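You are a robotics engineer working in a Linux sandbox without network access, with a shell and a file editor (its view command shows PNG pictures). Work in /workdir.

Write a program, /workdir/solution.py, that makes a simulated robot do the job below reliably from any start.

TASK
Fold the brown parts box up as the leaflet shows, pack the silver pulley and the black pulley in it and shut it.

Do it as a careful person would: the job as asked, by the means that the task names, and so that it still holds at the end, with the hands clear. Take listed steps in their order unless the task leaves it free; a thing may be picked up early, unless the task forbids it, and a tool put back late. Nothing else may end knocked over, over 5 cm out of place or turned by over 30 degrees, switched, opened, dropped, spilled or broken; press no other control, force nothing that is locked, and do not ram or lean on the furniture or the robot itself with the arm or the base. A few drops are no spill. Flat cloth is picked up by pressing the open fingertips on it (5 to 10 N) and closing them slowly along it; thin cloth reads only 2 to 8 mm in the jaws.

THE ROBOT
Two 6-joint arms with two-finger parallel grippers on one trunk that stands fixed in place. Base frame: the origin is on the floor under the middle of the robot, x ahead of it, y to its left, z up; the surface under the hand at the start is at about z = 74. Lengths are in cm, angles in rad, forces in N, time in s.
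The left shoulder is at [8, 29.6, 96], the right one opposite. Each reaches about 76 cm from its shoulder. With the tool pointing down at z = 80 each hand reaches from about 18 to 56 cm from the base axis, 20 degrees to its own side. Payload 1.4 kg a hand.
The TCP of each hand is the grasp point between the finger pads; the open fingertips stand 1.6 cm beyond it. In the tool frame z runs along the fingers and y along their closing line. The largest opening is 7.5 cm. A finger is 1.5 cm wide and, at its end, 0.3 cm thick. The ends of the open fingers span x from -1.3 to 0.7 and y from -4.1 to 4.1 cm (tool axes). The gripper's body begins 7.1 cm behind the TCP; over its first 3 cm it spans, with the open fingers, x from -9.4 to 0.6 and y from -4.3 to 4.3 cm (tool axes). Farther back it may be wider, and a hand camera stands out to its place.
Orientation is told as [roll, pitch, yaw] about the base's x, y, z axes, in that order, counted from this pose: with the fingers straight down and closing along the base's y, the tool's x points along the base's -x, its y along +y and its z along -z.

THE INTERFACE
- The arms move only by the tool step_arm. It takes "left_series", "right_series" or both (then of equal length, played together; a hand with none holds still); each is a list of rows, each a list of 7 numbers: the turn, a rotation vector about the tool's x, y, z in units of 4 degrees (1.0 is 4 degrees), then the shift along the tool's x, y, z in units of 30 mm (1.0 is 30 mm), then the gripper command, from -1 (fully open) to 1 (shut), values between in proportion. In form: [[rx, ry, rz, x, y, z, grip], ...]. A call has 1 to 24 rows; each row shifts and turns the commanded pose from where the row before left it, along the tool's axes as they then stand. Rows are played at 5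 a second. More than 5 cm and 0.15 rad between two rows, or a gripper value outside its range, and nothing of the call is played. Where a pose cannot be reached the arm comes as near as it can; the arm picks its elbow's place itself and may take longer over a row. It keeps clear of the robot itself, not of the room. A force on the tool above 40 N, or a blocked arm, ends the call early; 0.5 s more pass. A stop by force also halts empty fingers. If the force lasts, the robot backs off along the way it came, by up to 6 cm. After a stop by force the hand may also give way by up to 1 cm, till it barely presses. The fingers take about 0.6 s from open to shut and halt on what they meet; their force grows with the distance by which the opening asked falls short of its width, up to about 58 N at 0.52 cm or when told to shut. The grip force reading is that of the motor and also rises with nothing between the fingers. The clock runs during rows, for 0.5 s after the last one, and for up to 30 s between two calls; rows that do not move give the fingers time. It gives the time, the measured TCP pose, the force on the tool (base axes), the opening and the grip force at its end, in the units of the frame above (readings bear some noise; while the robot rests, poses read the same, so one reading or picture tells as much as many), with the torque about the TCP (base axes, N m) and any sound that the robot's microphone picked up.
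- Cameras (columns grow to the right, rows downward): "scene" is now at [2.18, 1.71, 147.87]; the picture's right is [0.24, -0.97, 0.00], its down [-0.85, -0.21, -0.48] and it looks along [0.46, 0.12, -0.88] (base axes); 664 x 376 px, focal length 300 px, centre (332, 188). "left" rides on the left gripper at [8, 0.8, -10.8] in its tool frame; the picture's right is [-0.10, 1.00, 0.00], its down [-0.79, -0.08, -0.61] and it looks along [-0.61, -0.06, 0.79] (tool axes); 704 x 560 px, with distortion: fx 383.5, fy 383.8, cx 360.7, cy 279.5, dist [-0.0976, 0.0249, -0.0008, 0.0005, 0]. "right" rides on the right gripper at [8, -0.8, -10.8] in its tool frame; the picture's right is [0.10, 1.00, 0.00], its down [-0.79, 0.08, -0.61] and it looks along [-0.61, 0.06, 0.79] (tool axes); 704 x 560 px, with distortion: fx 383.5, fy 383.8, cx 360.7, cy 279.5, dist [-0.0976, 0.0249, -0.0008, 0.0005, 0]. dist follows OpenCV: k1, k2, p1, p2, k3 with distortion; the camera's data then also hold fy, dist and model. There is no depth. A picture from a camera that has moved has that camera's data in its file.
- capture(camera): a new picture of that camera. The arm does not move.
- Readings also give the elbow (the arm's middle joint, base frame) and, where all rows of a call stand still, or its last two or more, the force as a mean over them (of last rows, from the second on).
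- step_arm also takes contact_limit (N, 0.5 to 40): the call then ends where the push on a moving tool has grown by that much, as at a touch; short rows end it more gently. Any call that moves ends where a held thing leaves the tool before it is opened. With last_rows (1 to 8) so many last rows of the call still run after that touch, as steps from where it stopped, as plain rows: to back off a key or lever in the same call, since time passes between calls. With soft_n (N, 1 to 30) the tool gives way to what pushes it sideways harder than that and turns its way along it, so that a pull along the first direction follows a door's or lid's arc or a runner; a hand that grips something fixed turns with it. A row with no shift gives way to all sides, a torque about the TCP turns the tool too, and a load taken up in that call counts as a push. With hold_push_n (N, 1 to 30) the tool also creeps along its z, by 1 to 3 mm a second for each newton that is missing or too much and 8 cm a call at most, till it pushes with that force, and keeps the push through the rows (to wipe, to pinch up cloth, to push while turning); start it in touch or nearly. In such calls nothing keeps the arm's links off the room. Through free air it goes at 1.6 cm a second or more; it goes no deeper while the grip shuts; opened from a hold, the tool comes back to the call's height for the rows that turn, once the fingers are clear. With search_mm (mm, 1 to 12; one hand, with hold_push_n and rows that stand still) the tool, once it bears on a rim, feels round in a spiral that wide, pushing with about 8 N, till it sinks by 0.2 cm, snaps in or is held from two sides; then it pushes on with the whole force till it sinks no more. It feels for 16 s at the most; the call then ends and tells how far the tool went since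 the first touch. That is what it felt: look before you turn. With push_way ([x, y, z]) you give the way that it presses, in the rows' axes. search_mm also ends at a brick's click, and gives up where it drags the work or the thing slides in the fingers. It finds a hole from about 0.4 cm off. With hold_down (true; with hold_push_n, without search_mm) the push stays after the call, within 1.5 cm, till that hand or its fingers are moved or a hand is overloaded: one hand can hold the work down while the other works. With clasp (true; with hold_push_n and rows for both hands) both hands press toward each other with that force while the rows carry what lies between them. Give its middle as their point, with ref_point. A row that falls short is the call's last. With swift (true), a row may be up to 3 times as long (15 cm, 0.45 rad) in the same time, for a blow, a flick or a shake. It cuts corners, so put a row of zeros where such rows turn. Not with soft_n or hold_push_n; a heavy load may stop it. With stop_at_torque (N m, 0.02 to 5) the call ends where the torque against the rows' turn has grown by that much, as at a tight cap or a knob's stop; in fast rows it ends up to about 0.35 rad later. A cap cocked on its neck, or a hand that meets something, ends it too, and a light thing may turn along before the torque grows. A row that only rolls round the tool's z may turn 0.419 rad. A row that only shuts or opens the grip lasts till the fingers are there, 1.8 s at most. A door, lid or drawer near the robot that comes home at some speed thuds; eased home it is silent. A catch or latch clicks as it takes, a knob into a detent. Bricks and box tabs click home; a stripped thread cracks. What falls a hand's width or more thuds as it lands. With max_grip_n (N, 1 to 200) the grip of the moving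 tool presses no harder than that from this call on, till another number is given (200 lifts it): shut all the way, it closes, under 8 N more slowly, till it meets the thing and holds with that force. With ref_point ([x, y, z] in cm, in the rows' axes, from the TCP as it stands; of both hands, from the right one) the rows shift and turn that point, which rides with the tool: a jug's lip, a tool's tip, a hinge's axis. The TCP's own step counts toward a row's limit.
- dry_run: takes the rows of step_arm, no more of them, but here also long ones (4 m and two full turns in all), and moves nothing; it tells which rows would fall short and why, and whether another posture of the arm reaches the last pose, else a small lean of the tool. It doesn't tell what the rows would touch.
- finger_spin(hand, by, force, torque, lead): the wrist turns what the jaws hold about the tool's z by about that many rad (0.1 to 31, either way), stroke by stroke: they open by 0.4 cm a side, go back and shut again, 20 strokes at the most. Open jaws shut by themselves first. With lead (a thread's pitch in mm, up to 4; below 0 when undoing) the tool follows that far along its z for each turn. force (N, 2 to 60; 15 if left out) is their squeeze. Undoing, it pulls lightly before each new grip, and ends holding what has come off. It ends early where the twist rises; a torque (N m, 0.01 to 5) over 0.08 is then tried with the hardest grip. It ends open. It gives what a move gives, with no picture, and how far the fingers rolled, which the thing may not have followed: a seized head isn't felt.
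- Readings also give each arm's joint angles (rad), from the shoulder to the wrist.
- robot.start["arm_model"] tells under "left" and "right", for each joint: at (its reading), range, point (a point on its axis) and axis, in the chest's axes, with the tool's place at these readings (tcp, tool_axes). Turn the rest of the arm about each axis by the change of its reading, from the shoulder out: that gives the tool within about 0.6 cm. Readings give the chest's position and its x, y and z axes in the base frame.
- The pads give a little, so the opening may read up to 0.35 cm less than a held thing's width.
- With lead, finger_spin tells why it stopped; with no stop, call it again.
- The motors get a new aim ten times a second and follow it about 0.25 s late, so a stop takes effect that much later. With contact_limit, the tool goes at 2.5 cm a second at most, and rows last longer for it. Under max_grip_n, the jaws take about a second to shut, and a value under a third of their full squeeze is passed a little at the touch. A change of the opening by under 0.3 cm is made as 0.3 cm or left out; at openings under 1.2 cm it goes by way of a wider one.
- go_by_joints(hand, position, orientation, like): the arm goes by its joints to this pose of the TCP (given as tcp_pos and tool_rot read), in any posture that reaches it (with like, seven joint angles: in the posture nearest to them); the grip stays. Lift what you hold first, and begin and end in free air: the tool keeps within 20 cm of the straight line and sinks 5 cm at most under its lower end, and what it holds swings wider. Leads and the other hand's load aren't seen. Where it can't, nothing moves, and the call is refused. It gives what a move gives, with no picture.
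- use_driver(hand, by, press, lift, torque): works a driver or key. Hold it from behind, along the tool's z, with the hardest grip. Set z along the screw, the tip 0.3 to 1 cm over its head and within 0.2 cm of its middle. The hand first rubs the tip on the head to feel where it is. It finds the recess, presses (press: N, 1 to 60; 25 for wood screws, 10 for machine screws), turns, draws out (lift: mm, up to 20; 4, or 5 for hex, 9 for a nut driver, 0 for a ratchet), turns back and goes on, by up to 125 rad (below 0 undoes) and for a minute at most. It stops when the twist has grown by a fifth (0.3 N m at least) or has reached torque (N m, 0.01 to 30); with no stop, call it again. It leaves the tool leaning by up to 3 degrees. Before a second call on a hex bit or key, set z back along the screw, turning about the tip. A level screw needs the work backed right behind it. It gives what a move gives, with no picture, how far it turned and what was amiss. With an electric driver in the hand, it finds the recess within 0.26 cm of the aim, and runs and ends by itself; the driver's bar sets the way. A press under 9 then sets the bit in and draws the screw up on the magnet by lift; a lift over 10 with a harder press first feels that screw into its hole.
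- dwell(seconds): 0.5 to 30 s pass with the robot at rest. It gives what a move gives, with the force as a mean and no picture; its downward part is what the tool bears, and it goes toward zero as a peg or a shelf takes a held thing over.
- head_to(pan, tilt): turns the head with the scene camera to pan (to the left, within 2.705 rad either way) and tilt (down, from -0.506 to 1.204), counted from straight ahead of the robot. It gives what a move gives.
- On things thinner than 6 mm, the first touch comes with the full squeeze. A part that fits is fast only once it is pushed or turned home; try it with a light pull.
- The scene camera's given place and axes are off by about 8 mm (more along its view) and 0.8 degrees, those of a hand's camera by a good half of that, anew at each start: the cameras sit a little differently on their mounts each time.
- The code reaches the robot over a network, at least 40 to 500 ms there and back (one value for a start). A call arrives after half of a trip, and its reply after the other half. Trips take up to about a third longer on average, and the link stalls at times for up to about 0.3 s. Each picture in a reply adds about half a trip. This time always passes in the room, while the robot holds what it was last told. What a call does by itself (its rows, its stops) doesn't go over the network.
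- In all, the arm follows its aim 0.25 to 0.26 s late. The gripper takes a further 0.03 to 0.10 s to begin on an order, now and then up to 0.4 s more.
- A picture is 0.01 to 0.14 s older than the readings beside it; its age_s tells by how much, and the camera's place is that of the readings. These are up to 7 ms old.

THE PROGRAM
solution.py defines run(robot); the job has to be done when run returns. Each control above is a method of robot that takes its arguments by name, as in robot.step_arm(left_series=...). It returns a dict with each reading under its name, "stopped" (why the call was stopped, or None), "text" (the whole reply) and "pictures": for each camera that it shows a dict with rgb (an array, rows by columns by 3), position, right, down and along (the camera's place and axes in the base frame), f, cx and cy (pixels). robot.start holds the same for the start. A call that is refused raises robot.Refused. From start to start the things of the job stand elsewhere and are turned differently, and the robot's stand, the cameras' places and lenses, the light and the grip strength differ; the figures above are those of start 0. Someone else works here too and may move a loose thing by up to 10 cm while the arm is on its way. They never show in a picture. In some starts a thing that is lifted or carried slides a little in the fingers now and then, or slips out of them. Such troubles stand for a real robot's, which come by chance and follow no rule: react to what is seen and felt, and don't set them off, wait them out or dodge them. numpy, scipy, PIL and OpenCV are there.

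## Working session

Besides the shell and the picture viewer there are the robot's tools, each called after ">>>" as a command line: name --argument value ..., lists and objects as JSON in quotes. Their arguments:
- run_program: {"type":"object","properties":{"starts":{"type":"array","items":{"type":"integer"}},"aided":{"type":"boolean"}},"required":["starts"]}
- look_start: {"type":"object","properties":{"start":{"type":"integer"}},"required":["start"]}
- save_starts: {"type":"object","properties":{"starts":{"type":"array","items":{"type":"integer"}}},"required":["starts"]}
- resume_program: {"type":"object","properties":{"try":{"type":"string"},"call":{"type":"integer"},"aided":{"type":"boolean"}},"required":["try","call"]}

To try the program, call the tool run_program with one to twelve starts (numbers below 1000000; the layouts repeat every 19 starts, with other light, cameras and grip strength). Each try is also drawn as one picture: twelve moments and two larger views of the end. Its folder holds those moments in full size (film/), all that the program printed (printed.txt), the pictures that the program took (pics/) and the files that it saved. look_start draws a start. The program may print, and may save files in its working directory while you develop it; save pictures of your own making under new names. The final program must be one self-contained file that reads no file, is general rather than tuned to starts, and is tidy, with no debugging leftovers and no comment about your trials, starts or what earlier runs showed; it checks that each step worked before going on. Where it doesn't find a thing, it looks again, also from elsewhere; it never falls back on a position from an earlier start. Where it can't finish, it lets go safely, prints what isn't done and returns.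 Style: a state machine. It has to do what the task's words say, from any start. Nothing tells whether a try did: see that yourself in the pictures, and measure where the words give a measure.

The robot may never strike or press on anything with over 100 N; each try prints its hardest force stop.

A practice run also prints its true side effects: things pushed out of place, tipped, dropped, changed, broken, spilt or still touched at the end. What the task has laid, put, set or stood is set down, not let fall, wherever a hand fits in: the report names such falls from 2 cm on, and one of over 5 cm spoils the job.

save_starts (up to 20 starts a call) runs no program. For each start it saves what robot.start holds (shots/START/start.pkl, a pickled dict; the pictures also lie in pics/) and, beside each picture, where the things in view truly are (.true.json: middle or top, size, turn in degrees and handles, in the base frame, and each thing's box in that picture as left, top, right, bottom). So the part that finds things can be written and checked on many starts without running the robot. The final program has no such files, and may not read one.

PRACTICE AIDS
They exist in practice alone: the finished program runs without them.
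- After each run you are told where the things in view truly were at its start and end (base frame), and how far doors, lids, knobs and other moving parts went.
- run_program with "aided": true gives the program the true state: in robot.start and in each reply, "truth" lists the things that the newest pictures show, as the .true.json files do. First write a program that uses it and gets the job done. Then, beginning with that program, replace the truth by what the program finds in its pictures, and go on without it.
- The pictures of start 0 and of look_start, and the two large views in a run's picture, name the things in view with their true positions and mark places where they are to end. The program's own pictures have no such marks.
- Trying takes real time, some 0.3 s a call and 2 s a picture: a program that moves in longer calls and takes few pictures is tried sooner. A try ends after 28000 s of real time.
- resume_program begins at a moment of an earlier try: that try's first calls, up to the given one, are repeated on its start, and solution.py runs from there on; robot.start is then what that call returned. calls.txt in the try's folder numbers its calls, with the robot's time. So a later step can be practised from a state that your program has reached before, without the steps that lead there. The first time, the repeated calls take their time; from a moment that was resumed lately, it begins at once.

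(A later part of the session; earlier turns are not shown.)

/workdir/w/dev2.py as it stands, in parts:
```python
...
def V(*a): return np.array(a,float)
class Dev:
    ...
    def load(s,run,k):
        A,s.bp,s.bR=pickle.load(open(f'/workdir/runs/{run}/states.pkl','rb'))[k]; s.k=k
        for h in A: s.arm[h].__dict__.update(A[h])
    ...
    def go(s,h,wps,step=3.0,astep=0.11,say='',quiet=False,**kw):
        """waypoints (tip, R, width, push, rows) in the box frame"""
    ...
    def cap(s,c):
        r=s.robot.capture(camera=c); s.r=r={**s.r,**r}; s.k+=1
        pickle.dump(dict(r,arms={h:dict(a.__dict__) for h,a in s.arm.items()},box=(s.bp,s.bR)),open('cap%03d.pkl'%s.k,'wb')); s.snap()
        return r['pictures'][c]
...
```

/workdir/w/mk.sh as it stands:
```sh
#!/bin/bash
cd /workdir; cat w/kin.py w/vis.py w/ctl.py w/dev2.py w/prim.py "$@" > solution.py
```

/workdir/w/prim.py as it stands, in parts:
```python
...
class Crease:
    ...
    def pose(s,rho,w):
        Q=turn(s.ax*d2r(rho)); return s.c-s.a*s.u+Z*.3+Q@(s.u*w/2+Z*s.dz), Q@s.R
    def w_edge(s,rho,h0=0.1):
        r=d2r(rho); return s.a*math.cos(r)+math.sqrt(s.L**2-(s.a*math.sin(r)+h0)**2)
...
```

```bash
cd /workdir; cat w/vis.py; cat w/dev2.py; cat w/prim.py; cat w/e.py
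```

```text
import cv2
from scipy.optimize import least_squares
CARD = 0.3
TABLE = 74.0
def _mirror(poly): return [(-x, y) for x, y in poly][::-1]
def _sym(half): return half + _mirror(half)
_side = [(9.15, -7.82), (13.07, -7.82), (13.07, 7.82), (9.15, 7.82)]
_fear = [(9.45, -12.87), (11.88, -12.87), (12.87, -10.85), (12.87, -7.82), (9.45, -7.82)]
_bear = [(9.45, 7.82), (12.87, 7.82), (12.87, 10.5), (11.88, 12.48), (9.45, 12.48)]
_wing = [(8.68, 12.65), (9.3, 12.8), (9.92, 13.24), (10.62, 13.99), (11.24, 14.98), (11.82, 16.1), (11.82, 25.57), (8.68, 26.8)]
# name: parent, point on the crease, crease axis, outline (anticlockwise, on the flat blank)
PANELS = {
    'floor': (None, None, None, _sym([(9.15, -8.16), (9.15, 8.16)])),
    'LS': ('floor', (-9.15, 0), (0, 1), _mirror(_side)),
    'RS': ('floor', (9.15, 0), (0, -1), _side),
    'LFE': ('LS', (0, -7.82), (-1, 0), _mirror(_fear)),
    'RFE': ('RS', (0, -7.82), (-1, 0), _fear),
    'LBE': ('LS', (0, 7.82), (1, 0), _mirror(_bear)),
    'RBE': ('RS', (0, 7.82), (1, 0), _bear),
    'FW': ('floor', (0, -8.16), (-1, 0), _sym([(9.3, -12.07), (9.3, -9.2), (9.15, -8.16)])),
    'WT': ('FW', (0, -12.07), (-1, 0), _sym([(8.9, -12.73), (8.9, -12.07)])),
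    'IW': ('WT', (0, -12.73), (-1, 0), _sym([(3.25, -16.47), (3.4, -16.77), (6.7, -16.77), (6.85, -16.47), (8.6, -16.47), (8.89, -12.73)])),
    'BW': ('floor', (0, 8.16), (1, 0), _sym([(9.15, 8.16), (9.15, 12.05)])),
    'LID': ('BW', (0, 12.05), (1, 0), _sym([(8.68, 12.05), (8.68, 27.34)])),
    'LW': ('LID', (-8.68, 0), (0, 1), _mirror(_wing)),
    'RW': ('LID', (8.68, 0), (0, -1), _wing),
    'FL': ('LID', (0, 27.34), (1, 0), _sym([(8.28, 27.34), (7.07, 30.5)])),
}
SLOT = [(3.22, -7.3), (6.87, -7.3), (6.87, -7.73), (3.22, -7.73)]
def K_of(p):
    return p['f'], p.get('fy', p['f']), p['cx'], p['cy'], np.array(p.get('dist', np.zeros(5)), float)
def project(K, C):
    fx, fy, cx, cy, D = K
    z = np.maximum(C[..., 2], 1e-3); u = np.clip(C[..., 0] / z, -1.6, 1.6); v = np.clip(C[..., 1] / z, -1.6, 1.6); r2 = u * u + v * v
    k = 1 + D[0] * r2 + D[1] * r2 * r2
    return np.stack([fx * (u * k + 2 * D[2] * u * v + D[3] * (r2 + 2 * u * u)) + cx, fy * (v * k + D[2] * (r2 + 2 * v * v) + 2 * D[3] * u * v) + cy], -1)
def unproject(K, px):
    fx, fy, cx, cy, D = K
    uv = cv2.undistortPoints(np.asarray(px, float).reshape(-1, 1, 2), np.array([[fx, 0, cx], [0, fy, cy], [0, 0, 1]]), D).reshape(-1, 2)
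    return np.c_[uv, np.ones(len(uv))]
def sample(img, px):
    s = px.shape[:-1]; m = px.reshape(-1, s[-1], 2).astype('f4')
    o = cv2.remap(img, m[..., 0], m[..., 1], cv2.INTER_LINEAR, borderMode=cv2.BORDER_REPLICATE)
    return o.reshape(s + img.shape[2:])
def finger_apex(rgb, guess, reach=26):
    """Sub-pixel place of a dark fingertip that points up in a hand picture."""
    x0, y0 = int(guess[0]) - reach - 14, int(guess[1]) - reach
    cut = rgb[y0:y0 + 2 * reach + 20, x0:x0 + 2 * reach + 28, 1].astype('f4')
    big = cv2.resize(cv2.GaussianBlur(cut, (0, 0), 0.6), None, fx=4, fy=4, interpolation=cv2.INTER_CUBIC)
    dark = np.percentile(big[-40:], 12); level = np.median(big[:60]); apex = None
    for _ in range(2):
        if level < 1.5 * dark + 8: return None
        mask = cv2.morphologyEx((big < (dark + level) / 2).astype('u1'), cv2.MORPH_OPEN, cv2.getStructuringElement(cv2.MORPH_ELLIPSE, (13, 13)))
        n, lab, st, _ = cv2.connectedComponentsWithStats(mask)
        if n < 2: return None
        ys, xs = np.nonzero(lab == 1 + np.argmax(st[1:, 4]))
        top = ys.min()
        if top < 16: return None
        near = ys < top + 12
        if np.ptp(xs[near]) > 60: return None
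        apex = np.array([xs[near].mean(), np.percentile(ys[near], 5)])
        ax = int(apex[0]); level = np.median(big[top - 16:top - 8, max(ax - 16, 0):ax + 16]); dark = np.median(big[top + 12:top + 24, max(ax - 4, 0):ax + 4])
    return (apex + 0.5) / 4 - 0.5 + [x0, y0]

NAMES = list(PANELS)
def in_polygon(poly, pts):
    x, y = pts[..., 0], pts[..., 1]; inside = np.zeros(x.shape, bool)
    for (x0, y0), (x1, y1) in zip(poly, poly[1:] + poly[:1]):
        if y0 != y1: inside ^= ((y0 > y) != (y1 > y)) & (x < x0 + (y - y0) * (x1 - x0) / (y1 - y0))
    return inside
def _cut_edges(gap=0.4):
    rows = []
    loops = [(i, PANELS[n][3]) for i, n in enumerate(NAMES)] + [(0, SLOT), (0, _mirror(SLOT))]
    for k, (i, poly) in enumerate(loops):
        for a, b in zip(np.array(poly), np.roll(poly, -1, 0)):
            L = np.linalg.norm(b - a)
            if L < 0.35: continue
            n = np.array([b[1] - a[1], a[0] - b[0]]) / L; m = max(1, int(L / gap))
            for t in (np.arange(m) + 0.5) / m:
                p = a + t * (b - a)
                if k >= len(NAMES) or not any(in_polygon(PANELS[o][3], p + 0.03 * n) for o in NAMES): rows.append([*p, 0, *n, 0, i])
    rows = np.array(rows)
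    return rows[:, :3], rows[:, 3:6], rows[:, 6].astype(int)
EDGE_P, EDGE_N, EDGE_OF = _cut_edges()
def panel_frames(angles):
    Rs, ts = [np.eye(3)], [np.array([0, 0, CARD / 2])]
    for n in NAMES[1:]:
        parent, p, a, _ = PANELS[n]; j = NAMES.index(parent); p = np.array([*p, 0.]); q = math.radians(angles.get(n, 0.))
        R = Rx(q * a[0]) if a[0] else Ry(q * a[1])
        Rs.append(Rs[j] @ R); ts.append(Rs[j] @ (p - R @ p) + ts[j])
    return np.array(Rs), np.array(ts)
def fit_flat(p, Rc, tc, ranges=(35, 20, 8, 4, 3), prior=(0.06, 2.0)):
    K = K_of(p); img = cv2.GaussianBlur(p['rgb'].astype('f4'), (0, 0), 0.7); H, W = img.shape[:2]
    P = EDGE_P + [0, 0, CARD]; Tn = np.cross(EDGE_N, [0, 0, 1]); R00, e0 = Rc, -Rc.T @ tc
    for rng in ranges:
        C = P @ Rc.T + tc; px = project(K, C)
        tg = project(K, (P + 0.05 * Tn) @ Rc.T + tc) - px; n = np.c_[tg[:, 1], -tg[:, 0]]; n /= np.linalg.norm(n, axis=1)[:, None] + 1e-9
        n *= np.sign(np.sum(n * (project(K, (P + 0.05 * EDGE_N) @ Rc.T + tc) - px), 1))[:, None]
        ts = np.arange(-rng - 2, rng + 2.01, 0.5)
        prof = sample(img, px[:, None] + n[:, None] * ts[None, :, None])
        c = prof[..., 0]; dr = c[:, :-2] - c[:, 2:]; j = np.argmax(dr[:, 3:-3], 1) + 3; i = np.arange(len(j))
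        a, b, e = dr[i, j - 1], dr[i, j], dr[i, j + 1]; t = ts[j + 1] + 0.25 * np.clip((a - e) / (a - 2 * b + e - 1e-9), -2, 2)
        q = px + n * t[:, None]; ins = sample(img, (q - 3 * n)[:, None])[:, 0]; out = sample(img, q[:, None] + n[:, None] * np.array([3, 5, 8, 12])[None, :, None])
        ok = (C[:, 2] > 3) & (px[:, 0] > 8) & (px[:, 0] < W - 8) & (px[:, 1] > 8) & (px[:, 1] < H - 8) & (ins[:, 0] > 1.03 * ins[:, 1]) & (ins[:, 0] > 90) & (b > 8) & (out[..., 1] > 1.1 * out[..., 0]).any(1)
        def f(x):
            R = Rot.from_rotvec(x[:3]).as_matrix() @ Rc; t = tc + x[3:]
            return np.r_[np.sum((project(K, P[ok] @ R.T + t) - q[ok]) * n[ok], 1), Rot.from_matrix(R @ R00.T).as_rotvec() / prior[0] * rng / 8, (-R.T @ t - e0) / prior[1] * rng / 8]
        r = least_squares(f, np.zeros(6), loss='cauchy', f_scale=rng / 6); Rc = Rot.from_rotvec(r.x[:3]).as_matrix() @ Rc; tc = tc + r.x[3:]
    good = np.abs(r.fun[:-6]) < 0.8
    return Rc, tc, int(good.sum()), np.sqrt(np.median(r.fun ** 2)), np.linalg.inv(r.jac.T @ r.jac + 1e-9 * np.eye(6))

import json, pickle, time
np.set_printoptions(precision=2,suppress=True,linewidth=200)
STD=('clock','left_','right_','chest','head pan','left joints','right joints','stops so far')
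def notes(r): return ' | '.join(l for l in r['text'].split('\n') if not l.startswith(STD))
SHORT={'left side':'LS','right side':'RS','left front ear':'LFE','right front ear':'RFE','left back ear':'LBE','right back ear':'RBE','front wall':'FW','wall top':'WT','inner wall':'IW','back wall':'BW','lid':'LID','left lid wing':'LW','right lid wing':'RW','lid flap':'FL'}
def tru(r):
    o={}
    for t in r.get('truth') or []:
        n=t['name']
        if n=='brown parts box': o['box']=(*t['centre'],t['yaw'],t['tilt'])
        elif n[16:] in SHORT: o[SHORT[n[16:]]]=t['now']
        elif 'pulley' in n: o[n[:3]]=tuple(t['centre'])
    return o
def trus(r):
    o=tru(r); return ' '.join(f'{k}={o[k]:.0f}' for k in SHORT.values() if k in o and abs(o[k])>0.9)+' B'+str(o.get('box')).replace(' ','')
def truebox(r):
    T={t['name']:t for t in r['truth']}; a=[];b=[]
    for n,k,v in (('','centre',(0,0)),(' left side','pivot',(-9.15,0)),(' right side','pivot',(9.15,0)),(' front wall','pivot',(0,-8.16)),(' back wall','pivot',(0,8.16))):
        n='brown parts box'+n
        if n in T: a.append(complex(*v)); b.append(complex(*T[n][k][:2]))
    a=np.array(a);b=np.array(b); z=np.sum((b-b.mean())*np.conj(a-a.mean())); z/=abs(z); c=b.mean()-z*a.mean()
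    return np.array([c.real,c.imag,74.]),Rz(np.angle(z))
d2r=math.radians
def ori(yaw,pitch=0,roll=0): return Rz(d2r(yaw))@Ry(d2r(pitch))@Rx(d2r(roll))@R0
def rx(a): return Rx(d2r(a))
def ry(a): return Ry(d2r(a))
def rz(a): return Rz(d2r(a))
def V(*a): return np.array(a,float)
class Dev:
    def __init__(s,robot):
        s.robot=robot; s.r=robot.start; s.arm={h:Arm(h,s.r) for h in('left','right')}; s.n=0; s.k=0; s.log=[]; s.states={}
        s.bp,s.bR=truebox(s.r)
    def restore(s,blob):
        s.arm,s.bp,s.bR,s.k=pickle.loads(blob); s.arm={h:Arm.__new__(Arm) for h in s.arm} if False else s.arm
    def snap(s):
        s.states[s.k]=({h:dict(a.__dict__) for h,a in s.arm.items()},s.bp,s.bR); pickle.dump(s.states,open('states.pkl','wb'))
    def load(s,run,k):
        A,s.bp,s.bR=pickle.load(open(f'/workdir/runs/{run}/states.pkl','rb'))[k]; s.k=k
        for h in A: s.arm[h].__dict__.update(A[h])
    def rebox(s): s.bp,s.bR=truebox(s.r)
    def tip(s,h): return s.bR.T@(s.arm[h].actual()[0]-s.bp)
    def rows(s,h,wps,step,astep):
        a=s.arm[h]; rows=[]
        for w in wps:
            p1=s.bp+s.bR@np.array(w[0],float); R1=s.bR@w[1]; w1=w[2] if len(w)>2 and w[2] is not None else a.width
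            f1=s.bR@np.array(w[3],float) if len(w)>3 else np.zeros(3)
            p0,R_=a.goal; rv=rotvec(R_.T@R1); w0,f0=a.width,a.push
            n=max(1,math.ceil(np.linalg.norm(p1-p0)/step-1e-6),math.ceil(np.linalg.norm(rv)/astep),math.ceil(np.linalg.norm(f1-f0)/3),w[4] if len(w)>4 else 1)
            m=margin(h,*fk(h,a.joints_for(p1,R1))[:2])
            if m<0.08: print('MARGIN',h,w[0],round(m,2))
            for t in np.arange(1,n+1)/n:
                pc,Rc=a.command(p0+t*(p1-p0),R_@turn(t*rv),f0+t*(f1-f0)); pa,Ra=a.aim
                rows.append([float(v) for v in (*(rotvec(Ra.T@Rc)/d2r(4)),*(Ra.T@(pc-pa)/3),np.clip(1-2*(w0+t*(w1-w0))/7.5,-1,1))]); a.aim=(pc,Rc)
            a.goal=(p1,R1); a.width=w1; a.push=f1
        return rows
    def go(s,h,wps,step=3.0,astep=0.11,say='',quiet=False,**kw):
        """waypoints (tip, R, width, push, rows) in the box frame"""
        if isinstance(h,str): plan={h:wps}
        else: plan=dict(zip(h,wps))
        rows={k:s.rows(k,w,step,astep) for k,w in plan.items()}; n=max(map(len,rows.values()))
        for k in rows: rows[k]+=[[0,0,0,0,0,0,rows[k][-1][6]]]*(n-len(rows[k]))
        for i in range(0,n,24):
            s.r=r=s.robot.step_arm(**{k+'_series':v[i:i+24] for k,v in rows.items()},**kw); s.k+=1
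            if r['stopped'] or notes(r): print('   NOTE',notes(r)[:300])
        for a in s.arm.values(): a.read(r)
        if 'out of reach' in r['text'] or r['stopped']:
            for k in plan: a=s.arm[k]; a.aim=a.reading; a.goal=a.actual(); a.push=np.zeros(3)
        s.log.append(({k:(a.aim,a.q) for k,a in s.arm.items()},{k:v for k,v in r.items() if k!='pictures'})); pickle.dump(s.log,open('log.pkl','wb')); s.snap()
        if not quiet:
            for h in plan:
                a=s.arm[h]; print(f"{s.k} {h[0]} {say} to",np.array(plan[h][-1][0],float),'err',s.tip(h)-plan[h][-1][0],np.degrees(s.bR.T@rotvec(a.actual()[1]@a.goal[1].T)).round(1),'F',(s.bR.T@a.felt()).round(1),'w%.1f g%.1f'%(r[h+'_width'],r[h+'_gripper_force']),trus(r))
        return r
    def jump(s,h,p,R,quiet=False):
        a=s.arm[h]; p1=s.bp+s.bR@np.array(p,float); R1=s.bR@R; pc,Rc=a.command(p1,R1,np.zeros(3))
        s.r=r=s.robot.go_by_joints(hand=h,position=[float(v) for v in pc],orientation=[float(v) for v in R2rpy(Rc)]); s.k+=1
        a.aim=(pc,Rc); a.goal=(p1,R1); a.push=np.zeros(3)
        for b in s.arm.values(): b.read(r)
        s.snap()
        if not quiet: print(s.k,h[0],'jump',p,'err',s.tip(h)-p,np.degrees(s.bR.T@rotvec(a.actual()[1]@a.goal[1].T)).round(1),notes(r)[:200])
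    def cap(s,c):
        r=s.robot.capture(camera=c); s.r=r={**s.r,**r}; s.k+=1
        pickle.dump(dict(r,arms={h:dict(a.__dict__) for h,a in s.arm.items()},box=(s.bp,s.bR)),open('cap%03d.pkl'%s.k,'wb')); s.snap()
        return r['pictures'][c]
    def dwell(s,t):
        s.r=r=s.robot.dwell(seconds=t); s.k+=1; print(s.k,'dwell',t,trus(r)); s.snap()
    def calib(s,h,poses):
        a=s.arm[h]; views=[]
        for i,(p,R) in enumerate(poses):
            s.go(h,[(p,R,7.5 if not hasattr(a,'apex') else 0),(p,R)],quiet=True); pic=s.cap(h)
            if not hasattr(a,'apex'): print('tips',a.set_fingertips(pic,s.r[h+'_width']))
            Rw,pw=a.camera(pic); Rc,tc,n,e,cov=fit_flat(pic,Rw.T@s.bR,Rw.T@(s.bp-pw))
            if n>60:
                Rt=s.bR@Rc.T; views.append((a.joints_at(pic),Rt,s.bp-Rt@tc))
                if hasattr(a,'apex'): rms=a.calibrate(views)
            else: print('weak view',n)
        print(h,'calibrated',len(views),rms,np.degrees(a.offset),a.shift); s.snap()
def low(R,w):
    return min((R@V(x,y,0))[2] for x in(-.71,.7) for y in(-w/2-.15,w/2+.15))
Z=V(0,0,1)
class Crease:
    def __init__(s,c,u,L,flip,pitch=0,gap=.35):
        s.c=V(*c,0); s.u=V(*u,0); s.L=L; s.a=7.5-gap-L; s.ax=np.cross(s.u,Z)
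        s.R=ori(math.degrees(math.atan2(u[1],u[0]))-90+180*flip,pitch); s.dz=-low(s.R,0)
    def pose(s,rho,w):
        Q=turn(s.ax*d2r(rho)); return s.c-s.a*s.u+Z*.3+Q@(s.u*w/2+Z*s.dz), Q@s.R
    def w_edge(s,rho,h0=0.1):
        r=d2r(rho); return s.a*math.cos(r)+math.sqrt(s.L**2-(s.a*math.sin(r)+h0)**2)
    def w_face(s,rho,th):
        r=d2r(rho); t=d2r(th); return s.a*math.cos(r)+s.a*math.sin(r)/math.tan(t-r)+.15/math.sin(t-r)
def fold(d,h,k,th,rmax=40,F=20,G=14,hold=8,step=4,quiet=False,rows=2):
    f=V(0,0,-F); p,R=k.pose(-2.3,7.5)
    d.go(h,[(p+Z*5,R,7.5),(p+Z*1,R,7.5),(p,R,7.5,f*0,3),(p,R,7.5,f,4)],max_grip_n=200,quiet=quiet)
    d.go(h,[(*k.pose(-2.3,7.15),0,f,1),(*k.pose(-2.3,7.15),0,f,3)],max_grip_n=G,quiet=quiet)
    wend=k.w_face(rmax,th); rho=0
    while rho<rmax:
        rho=min(rmax,rho+step); w=min(k.w_edge(rho),d.r[h+'_width'])
        d.go(h,[(*k.pose(rho,w),wend,f,rows)],say=f'rho {rho}',quiet=quiet)
    d.go(h,[(*k.pose(rmax,wend),wend,f,4)],say='end'); d.dwell(hold)
    d.go(h,[(*k.pose(rmax*.5,5),6,f,5),(*k.pose(0,7),7,f*.3,5),(k.pose(0,7)[0]+Z*6,k.R,7)],max_grip_n=200,say='off')
def run(robot):
    d=Dev(robot); d.load('025_start6',28); h='right'
    k=Crease((9.15,-4),(1,0),3.92,1); k.a=1.0; W=k.a+k.L+.45; f=V(0,0,-22); p,R=k.pose(-3,W)
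    d.go(h,[(p+Z*5,R,W),(p+Z*1,R,W),(p,R,W,f*0,3),(p,R,W,f*.3,2)],max_grip_n=200)
    p,R=k.pose(-2,W-.45)
    d.go(h,[(p,R,W-.45,f*.3,2),(p,R,W-.45,f,2)])
    d.go(h,[(p,R,0,f,1),(p,R,0,f,4)],max_grip_n=12); d.cap(h)
    for rho in (6,14,22,30,38):
        w=min(k.w_edge(rho),d.r[h+'_width'])
        r=d.go(h,[(*k.pose(rho,w),0,f,4)],quiet=True); print(rho,r[h+'_width'],r[h+'_gripper_force'],tru(r)['RS'],end=' | ')
        if r[h+'_gripper_force']<1 or r[h+'_width']<3: break
    d.cap(h)
```

View /workdir/start0/pics/000_scene.png

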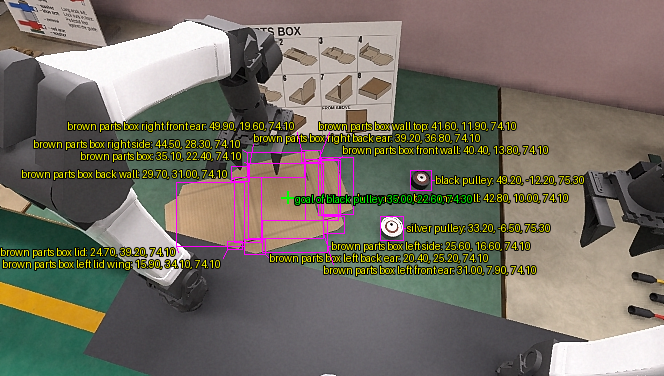

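```bash
cd /workdir; ls runs; ls runs/023_start6 | head -30; ls pics | head; cat shots/6/pics/*scene*.true.json | head -c 6000
```

```text
002_start11
003_start8
004_start8
005_start8
006_start11
007_start11
008_start11
009_start6
010_start6
011_start6
012_start6
013_start6
014_start6
015_start6
016_start6
017_start6
018_start6
019_start6
020_start6
021_start6
022_start6
023_start6
024_start6
025_start6
026_start6
027_start6
028_start6
calls.txt
film
film.png
log.pkl
printed.txt
solution.py
states.pkl
{"time_s": 0.0, "things": [{"name": "brown parts box", "centre": [34.8, 3.3, 74.1], "size": [18.3, 16.3, 0.3], "yaw": -19.0, "tilt": 0, "foot_top_z": [74.0, 74.3], "box": [253, 170, 318, 232]}, {"name": "silver pulley", "centre": [51.8, -10.0, 75.3], "size": [5.4, 5.4, 2.6], "yaw": 134.0, "tilt": 0, "foot_top_z": [74.0, 76.6], "box": [310, 134, 327, 152]}, {"name": "brown parts box inside", "top": [34.9, 3.5, 74.3], "size": [15.6, 12.6], "yaw": -19.0}, {"name": "black pulley", "centre": [29.3, -18.9, 75.3], "size": [5.0, 5.0, 2.6], "yaw": 109.0, "tilt": 0, "foot_top_z": [74.0, 76.6], "box": [355, 189, 373, 208]}, {"name": "brown parts box left back ear", "centre": [27.6, 16.4, 74.1], "handles": [[28.9, 17.7, 74.1]], "moves": "turns", "axis": [0.95, -0.32, 0.0], "pivot": [26.8, 14.3, 74.1], "now": 0.0, "shut_open": [90.0, 0.0], "box": [236, 226, 254, 239]}, {"name": "brown parts box back wall", "centre": [38.1, 12.9, 74.1], "moves": "turns", "axis": [0.95, -0.32, 0.0], "pivot": [37.5, 11.1, 74.1], "now": -0.0, "shut_open": [90.0, 0.0], "box": [239, 169, 266, 226]}, {"name": "brown parts box left side", "centre": [24.3, 6.9, 74.1], "moves": "turns", "axis": [0.32, 0.95, 0.0], "pivot": [26.2, 6.3, 74.1], "now": 0.0, "shut_open": [90.0, 0.0], "box": [251, 226, 309, 245]}, {"name":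 "brown parts box left lid wing", "centre": [31.7, 25.5, 74.1], "handles": [[31.1, 26.6, 74.1]], "moves": "turns", "axis": [0.32, 0.95, 0.0], "pivot": [33.0, 24.8, 74.1], "now": 0.0, "shut_open": [90.0, 0.0], "box": [190, 219, 238, 233]}, {"name": "brown parts box lid", "centre": [41.2, 22.0, 74.1], "moves": "turns", "axis": [0.95, -0.32, 0.0], "pivot": [38.7, 14.7, 74.1], "now": 0.0, "shut_open": [90.0, 0.0], "box": [188, 169, 249, 224]}, {"name": "brown parts box inner wall", "centre": [30.1, -10.5, 74.1], "handles": [[29.7, -11.6, 74.1]], "moves": "turns", "axis": [-0.95, 0.32, 0.0], "pivot": [30.7, -8.7, 74.1], "now": 0.0, "shut_open": [90.0, 0.0], "box": [327, 177, 345, 233]}, {"name": "brown parts box right back ear", "centre": [48.6, 9.3, 74.1], "handles": [[48.7, 10.9, 74.1]], "moves": "turns", "axis": [0.95, -0.32, 0.0], "pivot": [47.9, 7.1, 74.1], "now": 0.0, "shut_open": [90.0, 0.0], "box": [254, 159, 269, 169]}, {"name": "brown parts box left front ear", "centre": [21.0, -2.8, 74.1], "handles": [[21.2, -4.8, 74.1]], "moves": "turns", "axis": [-0.95, 0.32, 0.0], "pivot": [21.7, -0.5, 74.1], "now": 0.0, "shut_open": [90.0, 0.0], "box": [308, 233, 327, 246]}, {"name": "brown parts box wall top", "centre": [30.8, -8.4, 74.1], "moves": "turns", "axis": [-0.95, 0.32, 0.0], "pivot": [30.9, -8.1, 74.1], "now": 0.0, "shut_open": [90.0, 0.0], "box": [324, 176, 332, 232]}, {"name": "brown parts box front wall", "centre": [31.6, -6.3, 74.1], "moves": "turns", "axis": [-0.95, 0.32, 0.0], "pivot": [32.2, -4.4, 74.1], "now": -0.0, "shut_open": [90.0, 0.0], "box": [310, 174, 331, 233]}, {"name": "brown parts box right side", "centre": [45.3, -0.3, 74.1], "moves": "turns", "axis": [-0.32, -0.95, 0.0], "pivot": [43.5, 0.4, 74.1], "now": 0.0, "shut_open": [90.0, 0.0], "box": [267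, 159, 318, 174]}, {"name": "brown parts box right lid wing", "centre": [50.9, 19.0, 74.1], "handles": [[52.0, 19.5, 74.1]], "moves": "turns", "axis": [-0.32, -0.95, 0.0], "pivot": [49.4, 19.2, 74.1], "now": 0.0, "shut_open": [90.0, 0.0], "box": [239, 160, 244, 169]}]}
```

```bash
cd /workdir; cat > w/e.py <<'EOF'
def run(robot):
    d=Dev(robot); d.load('025_start6',28); h='right'
    k=Crease((9.15,-4),(1,0),3.92,1); k.a=0.9; W=k.a+k.L+.45; f=V(0,0,-24); p,R=k.pose(-3,W)
    d.go(h,[(p+Z*5,R,W),(p+Z*1,R,W),(p,R,W,f*0,3),(p,R,W,f*.3,2)],max_grip_n=200)
    p,R=k.pose(-2,W-.45)
    d.go(h,[(p,R,W-.45,f*.3,2),(p,R,W-.45,f,2)])
    d.go(h,[(p,R,0,f,1),(p,R,0,f,4)],max_grip_n=18)
    w0=d.r[h+'_width']
    r=d.go(h,[(*k.pose(rho,min(w0,k.w_edge(rho))),0,f,1) for rho in (4,10,16,22,28,34,40)])
    d.cap(h)
    for i in range(3): r=d.go(h,[(*k.pose(40,min(w0,k.w_edge(40))),0,f,3)])
    d.go(h,[(*k.pose(40,6),6,f,3),(k.pose(20,6)[0]+Z*4,k.R,6)],max_grip_n=200)
EOF
w/mk.sh w/e.py
```

```text
(no output)
```

>>> resume_program --try "025_start6" --call 28 --aided true

```text
start 6: the program ran to its end; ended at 63 s after 9 calls; force stops 0; side effects: none; picture: runs/029_start6/film.png
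truly, at the start (base frame, cm): brown parts box middle [34.8, 3.3, 74.1], turned -19.0 degrees; silver pulley middle [51.8, -10.0, 75.3], turned 134.0 degrees; brown parts box inside top [34.9, 3.5, 74.3], turned -19.0 degrees; black pulley middle [29.3, -18.9, 75.3], turned 109.0 degrees; brown parts box left back ear middle [27.6, 16.4, 74.1], turned to 0.0 degrees (shut 90.0, open 0.0); brown parts box back wall middle [38.1, 12.9, 74.1], turned to -0.0 degrees (shut 90.0, open 0.0); brown parts box left side middle [24.3, 6.9, 74.1], turned to 0.0 degrees (shut 90.0, open 0.0); brown parts box left lid wing middle [31.7, 25.5, 74.1], turned to 0.0 degrees (shut 90.0, open 0.0); brown parts box lid middle [41.2, 22.0, 74.1], turned to 0.0 degrees (shut 90.0, open 0.0); brown parts box inner wall middle [30.1, -10.5, 74.1], turned to 0.0 degrees (shut 90.0, open 0.0); brown parts box right back ear middle [48.6, 9.3, 74.1], turned to 0.0 degrees (shut 90.0, open 0.0); brown parts box left front ear middle [21.0, -2.8, 74.1], turned to 0.0 degrees (shut 90.0, open 0.0); brown parts box wall top middle [30.8, -8.4, 74.1], turned to 0.0 degrees (shut 90.0, open 0.0); brown parts box front wall middle [31.6, -6.3, 74.1], turned to -0.0 degrees (shut 90.0, open 0.0); brown parts box right side middle [45.3, -0.3, 74.1], turned to 0.0 degrees (shut 90.0, open 0.0); brown parts box right lid wing middle [50.9, 19.0, 74.1], turned to 0.0 degrees (shut 90.0, open 0.0)
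truly, at the end (base frame, cm): brown parts box middle [34.1, 3.3, 74.2], turned -20.0 degrees; silver pulley middle [51.8, -10.0, 75.3], turned 134.0 degrees; brown parts box inside top [34.2, 3.5, 74.3], turned -20.0 degrees; black pulley middle [29.3, -18.9, 75.3], turned 109.0 degrees; brown parts box right side middle [44.4, -0.5, 74.7], turned to 17.0 degrees (shut 90.0, open 0.0); brown parts box right front ear middle [40.9, -10.1, 74.7], turned to 0.0 degrees (shut 90.0, open 0.0); brown parts box right back ear middle [47.9, 9.0, 74.7], turned to 0.0 degrees (shut 90.0, open 0.0); brown parts box front wall middle [30.6, -6.2, 74.2], turned to 0.0 degrees (shut 90.0, open 0.0); brown parts box wall top middle [29.8, -8.3, 74.2], turned to -0.0 degrees (shut 90.0, open 0.0); brown parts box inner wall middle [29.0, -10.4, 74.2], turned to -0.0 degrees (shut 90.0, open 0.0); brown parts box back wall middle [37.6, 12.8, 74.1], turned to -0.0 degrees (shut 90.0, open 0.0); brown parts box lid flap middle [44.1, 30.4, 74.1], turned to -0.0 degrees (shut 90.0, open 0.0); brown parts box left side middle [23.7, 7.2, 74.2], turned to -0.0 degrees (shut 90.0, open 0.0); brown parts box left lid wing middle [31.4, 25.6, 74.1], turned to 0.0 degrees (shut 90.0, open 0.0); brown parts box right lid wing middle [50.5, 18.6, 74.2], turned to 0.0 degrees (shut 90.0, open 0.0); brown parts box left front ear middle [20.1, -2.5, 74.2], turned to 0.0 degrees (shut 90.0, open 0.0)
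truly, parts that move: brown parts box left back ear turns from 90 (shut) to 0 (open) degrees: 0 at the start, 0 to 0 on the way, 0 at the end; brown parts box back wall turns from 90 (shut) to 0 (open) degrees: -0 at the start, -0 to -0 on the way, -0 at the end; brown parts box left side turns from 90 (shut) to 0 (open) degrees: 0 at the start, 0 to 0 on the way, -0 at the end; brown parts box left lid wing turns from 90 (shut) to 0 (open) degrees: 0 at the start, 0 to 0 on the way, 0 at the end; brown parts box lid turns from 90 (shut) to 0 (open) degrees: 0 at the start, 0 to 0 on the way, 0 at the end; brown parts box inner wall turns from 90 (shut) to 0 (open) degrees: 0 at the start, 0 to 0 on the way, -0 at the end; brown parts box right back ear turns from 90 (shut) to 0 (open) degrees: 0 at the start, 0 to 0 on the way, 0 at the end; brown parts box left front ear turns from 90 (shut) to 0 (open) degrees: 0 at the start, 0 to 0 on the way, 0 at the end
29 r  to [10.88 -4.    0.16] err [-0.21  0.01 -0.21] [ 0.  -0.1 -0. ] F [-0.  -0.4 -6.4] w5.3 g0.0  B(34.8,3.3,74.1,-19.0,0)
30 r  to [10.66 -4.    0.22] err [-0.18 -0.04 -0.57] [ 0.3  1.1 -0. ] F [ -0.1  -0.2 -22. ] w4.9 g0.4  B(34.9,3.3,74.1,-19.0,0)
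31 r  to [10.66 -4.    0.22] err [-0.28  0.   -0.58] [ 0.4  1.1 -0. ] F [ -0.   -0.4 -22. ] w4.8 g14.1  B(34.9,3.3,74.1,-19.0,0)
32 r  to [ 9.99 -4.    1.76] err [-0.78 -0.23 -1.04] [-0.2  3.5  0.2] F [  0.  -0. -21.] w2.9 g0.1 RS=17 B(34.9,3.3,74.1,-19.0,0)
34 r  to [ 9.99 -4.    1.76] err [-1.66 -0.34 -1.88] [-0.2  5.4  0.6] F [  0.9  -0.7 -20.2] w0.0 g44.2 RS=17 B(35.0,3.2,74.1,-19.0,0)
35 r  to [ 9.99 -4.    1.76] err [-1.66 -0.33 -1.89] [-0.2  5.3  0.6] F [  0.9  -0.7 -20.3] w0.0 g44.1 RS=17 B(35.0,3.2,74.1,-19.0,0)
36 r  to [ 9.99 -4.    1.76] err [-1.66 -0.33 -1.89] [-0.2  5.3  0.6] F [  0.9  -0.7 -20.3] w0.0 g44.4 RS=17 B(35.0,3.2,74.1,-19.0,0)
37 r  to [11.07 -4.    5.33] err [-0.12  0.19  0.03] [ 0.1 -0.8 -0.3] F [-0.1 -0.4 -0.2] w6.0 g0.0 RS=17 B(34.1,3.3,74.2,-20.0,0)
```

```bash
cd /workdir; cat w/fitcol.py; python3 -c "
import numpy as np; np.set_printoptions(precision=2,suppress=True,linewidth=200); print(np.load('w/col.npy'))"; cat w/crops.py; python3 - <<'EOF'
import pickle
d=pickle.load(open('/workdir/runs/024_start6/dry.pkl','rb')); print(type(d),len(d)); print(d[0])
import collections,re
print(collections.Counter(re.sub(r'[-\d.]+','#',str(x[-1]))[:150] for x in d).most_common(10))
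EOF
```

```text
import pickle,re,glob
exec(open('/workdir/w/kin.py').read())
from scipy.optimize import minimize
np.set_printoptions(precision=2,suppress=True,linewidth=200)
o=pickle.load(open(glob.glob('runs/024*/dry.pkl')[0],'rb'))
def geo(h,p,R):
    q,_=ik(h,p,R); _,_,(p0,p1,p2,p3)=fk(h,q); return p,R,np.array([p1+(p2-p1)*.5,p1+(p2-p1)*.75,p2,(p2+p3)/2,p3])
def pack(L): return [np.array([g[i] for g in L]) for i in range(3)]
B=[(geo('left',*a),"robot's body" in t) for k,a,t in o if k=='body' and 'joint' not in t and 'other arm' not in t and 'row 1' not in t]
P=[(geo('left',*a[0]),geo('right',*a[1]),'other arm' in t) for k,a,t in o if k=='pair' and 'joint' not in t and 'body' not in t and 'row 1' not in t]
GB=pack([b[0] for b in B]); yB=np.array([b[1] for b in B]); GL=pack([b[0] for b in P]); GR=pack([b[1] for b in P]); yP=np.array([b[2] for b in P])
print(len(B),yB.sum(),len(P),yP.sum())
# tool spheres x,y,z,r
S0=np.array([[-1,1.5,-1,1.5],[-3,2.5,-5,2],[-1.5,3,-8.5,2],[-7.5,3,-8.5,2],[-4.4,0,-13,3.5],[8,0,-11,2.5],[3,0,-13,1.5]],float)
x0=np.r_[S0.ravel(),3.5,3.5,3.5,3.5,3.5,16,90,.5]
def sph(G,x):
    S=x[:28].reshape(7,4); S=np.r_[S,S[:4]*[1,-1,1,1]]
    c=G[0][:,None]+np.einsum('nij,kj->nki',G[1],S[:,:3])
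    return np.concatenate([c,G[2]],1),np.r_[S[:,3],x[28:33]]
def dist(x):
    c,r=sph(GB,x); dx=c[...,0]-x[33]; dz=np.abs(c[...,2]-x[34])-x[35]
    db=(np.hypot(np.maximum(dx,0),np.maximum(dz,0))+np.minimum(np.maximum(dx,dz),0)-r).min(1)
    a,r=sph(GL,x); b,_=sph(GR,x); dp=(np.linalg.norm(a[:,:,None]-b[:,None],axis=-1)-r[:,None]-r[None]).reshape(len(a),-1).min(1)
    return db,dp
def loss(x):
    db,dp=dist(x); return np.logaddexp(0,np.where(yB,db,-db)/.3).sum()+np.logaddexp(0,np.where(yP,dp,-dp)/.3).sum()+.15*((x-x0)**2).sum()
r=minimize(loss,x0,method='L-BFGS-B',options=dict(maxiter=150)); x=r.x
print(x[:28].reshape(7,4),x[28:]); db,dp=dist(x)
print('body wrong',np.sort(db[(db<0)!=yB]),'pair wrong',np.sort(dp[(dp<0)!=yP])); np.save('w/col.npy',x)
[ -0.4    1.    -0.39   1.19  -4.47   1.73  -5.44   1.03  -2.13   4.88  -6.69   1.34  -6.83   4.81  -9.3    0.15  -6.24   1.21 -17.13   5.43  10.12   1.46 -10.9   -0.31   2.35   0.47 -12.92   1.33
   3.5    3.5    4.09   3.37   3.43  17.59  83.51   2.78]
import sys,glob,subprocess
from PIL import Image, ImageDraw
# crops.py cam cols scale box [first last] [run]
cam,cols,sc=sys.argv[1],int(sys.argv[2]),float(sys.argv[3]); box=eval(sys.argv[4])
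sl=eval(sys.argv[5]) if len(sys.argv)>5 else slice(1,None)
R=sys.argv[6] if len(sys.argv)>6 else sorted(glob.glob('/workdir/runs/*'))[-1]
fs=sorted(glob.glob(f'{R}/pics/*_{cam}.png'))
fs=fs[sl] if isinstance(sl,slice) else [fs[i] for i in sl]
W,H=int((box[2]-box[0])*sc),int((box[3]-box[1])*sc)
im=Image.new('RGB',(W*cols,H*((len(fs)+cols-1)//cols)))
for j,f in enumerate(fs):
    t=Image.open(f).crop(box).resize((W,H),Image.LANCZOS); ImageDraw.Draw(t).text((3,3),f.split('/')[-1][:-4],fill=(255,255,0)); im.paste(t,((j%cols)*W,(j//cols)*H))
im.save('/workdir/w/a.png')
<class 'list'> 1280
('body', (array([34.76637605, 23.00243506, 76.016431  ]), array([[-0.75013029,  0.55935907, -0.35273498],
       [ 0.65160472,  0.71616963, -0.25002471],
       [ 0.11276449, -0.41739489, -0.90170155]])), 'every row is in reach')
[('every row is in reach', 812), ("left hand would fall short: row # (row #: the arm would meet the robot's body; short by # cm and # rad; no clear posture reaches the last pose from he", 134), ('left hand would fall short: row # (row #: the arm would meet the other arm; short by # cm and # rad; another posture of the arm reaches the last pose)', 121), ('left hand would fall short: row #, # (row #: joint # at its end (# is at the shoulder); short by # cm and # rad; another posture of the arm reaches th', 66), ('left hand would fall short: row # (row #: joint # at its end (# is at the shoulder); short by # cm and # rad; another posture of the arm reaches the l', 49), ('right hand would fall short: row #, # (row #: joint # at its end (# is at the shoulder); short by # cm and # rad; another posture of the arm reaches t', 30), ('left hand would fall short: row # (row #: the arm would meet the other arm; short by # cm and # rad; no clear posture reaches the last pose from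 here;', 22), ('right hand would fall short: row # (row #: joint # at its end (# is at the shoulder); short by # cm and # rad; another posture of the arm reaches the ', 15), ('left hand would fall short: row #, # (row #: joint # at its end (# is at the shoulder); short by # cm and # rad; no clear posture reaches the last pos', 13), ("right hand would fall short: row # (row #: the arm would meet the robot's body; short by # cm and # rad; no clear posture reaches the last pose from h", 7)]
```

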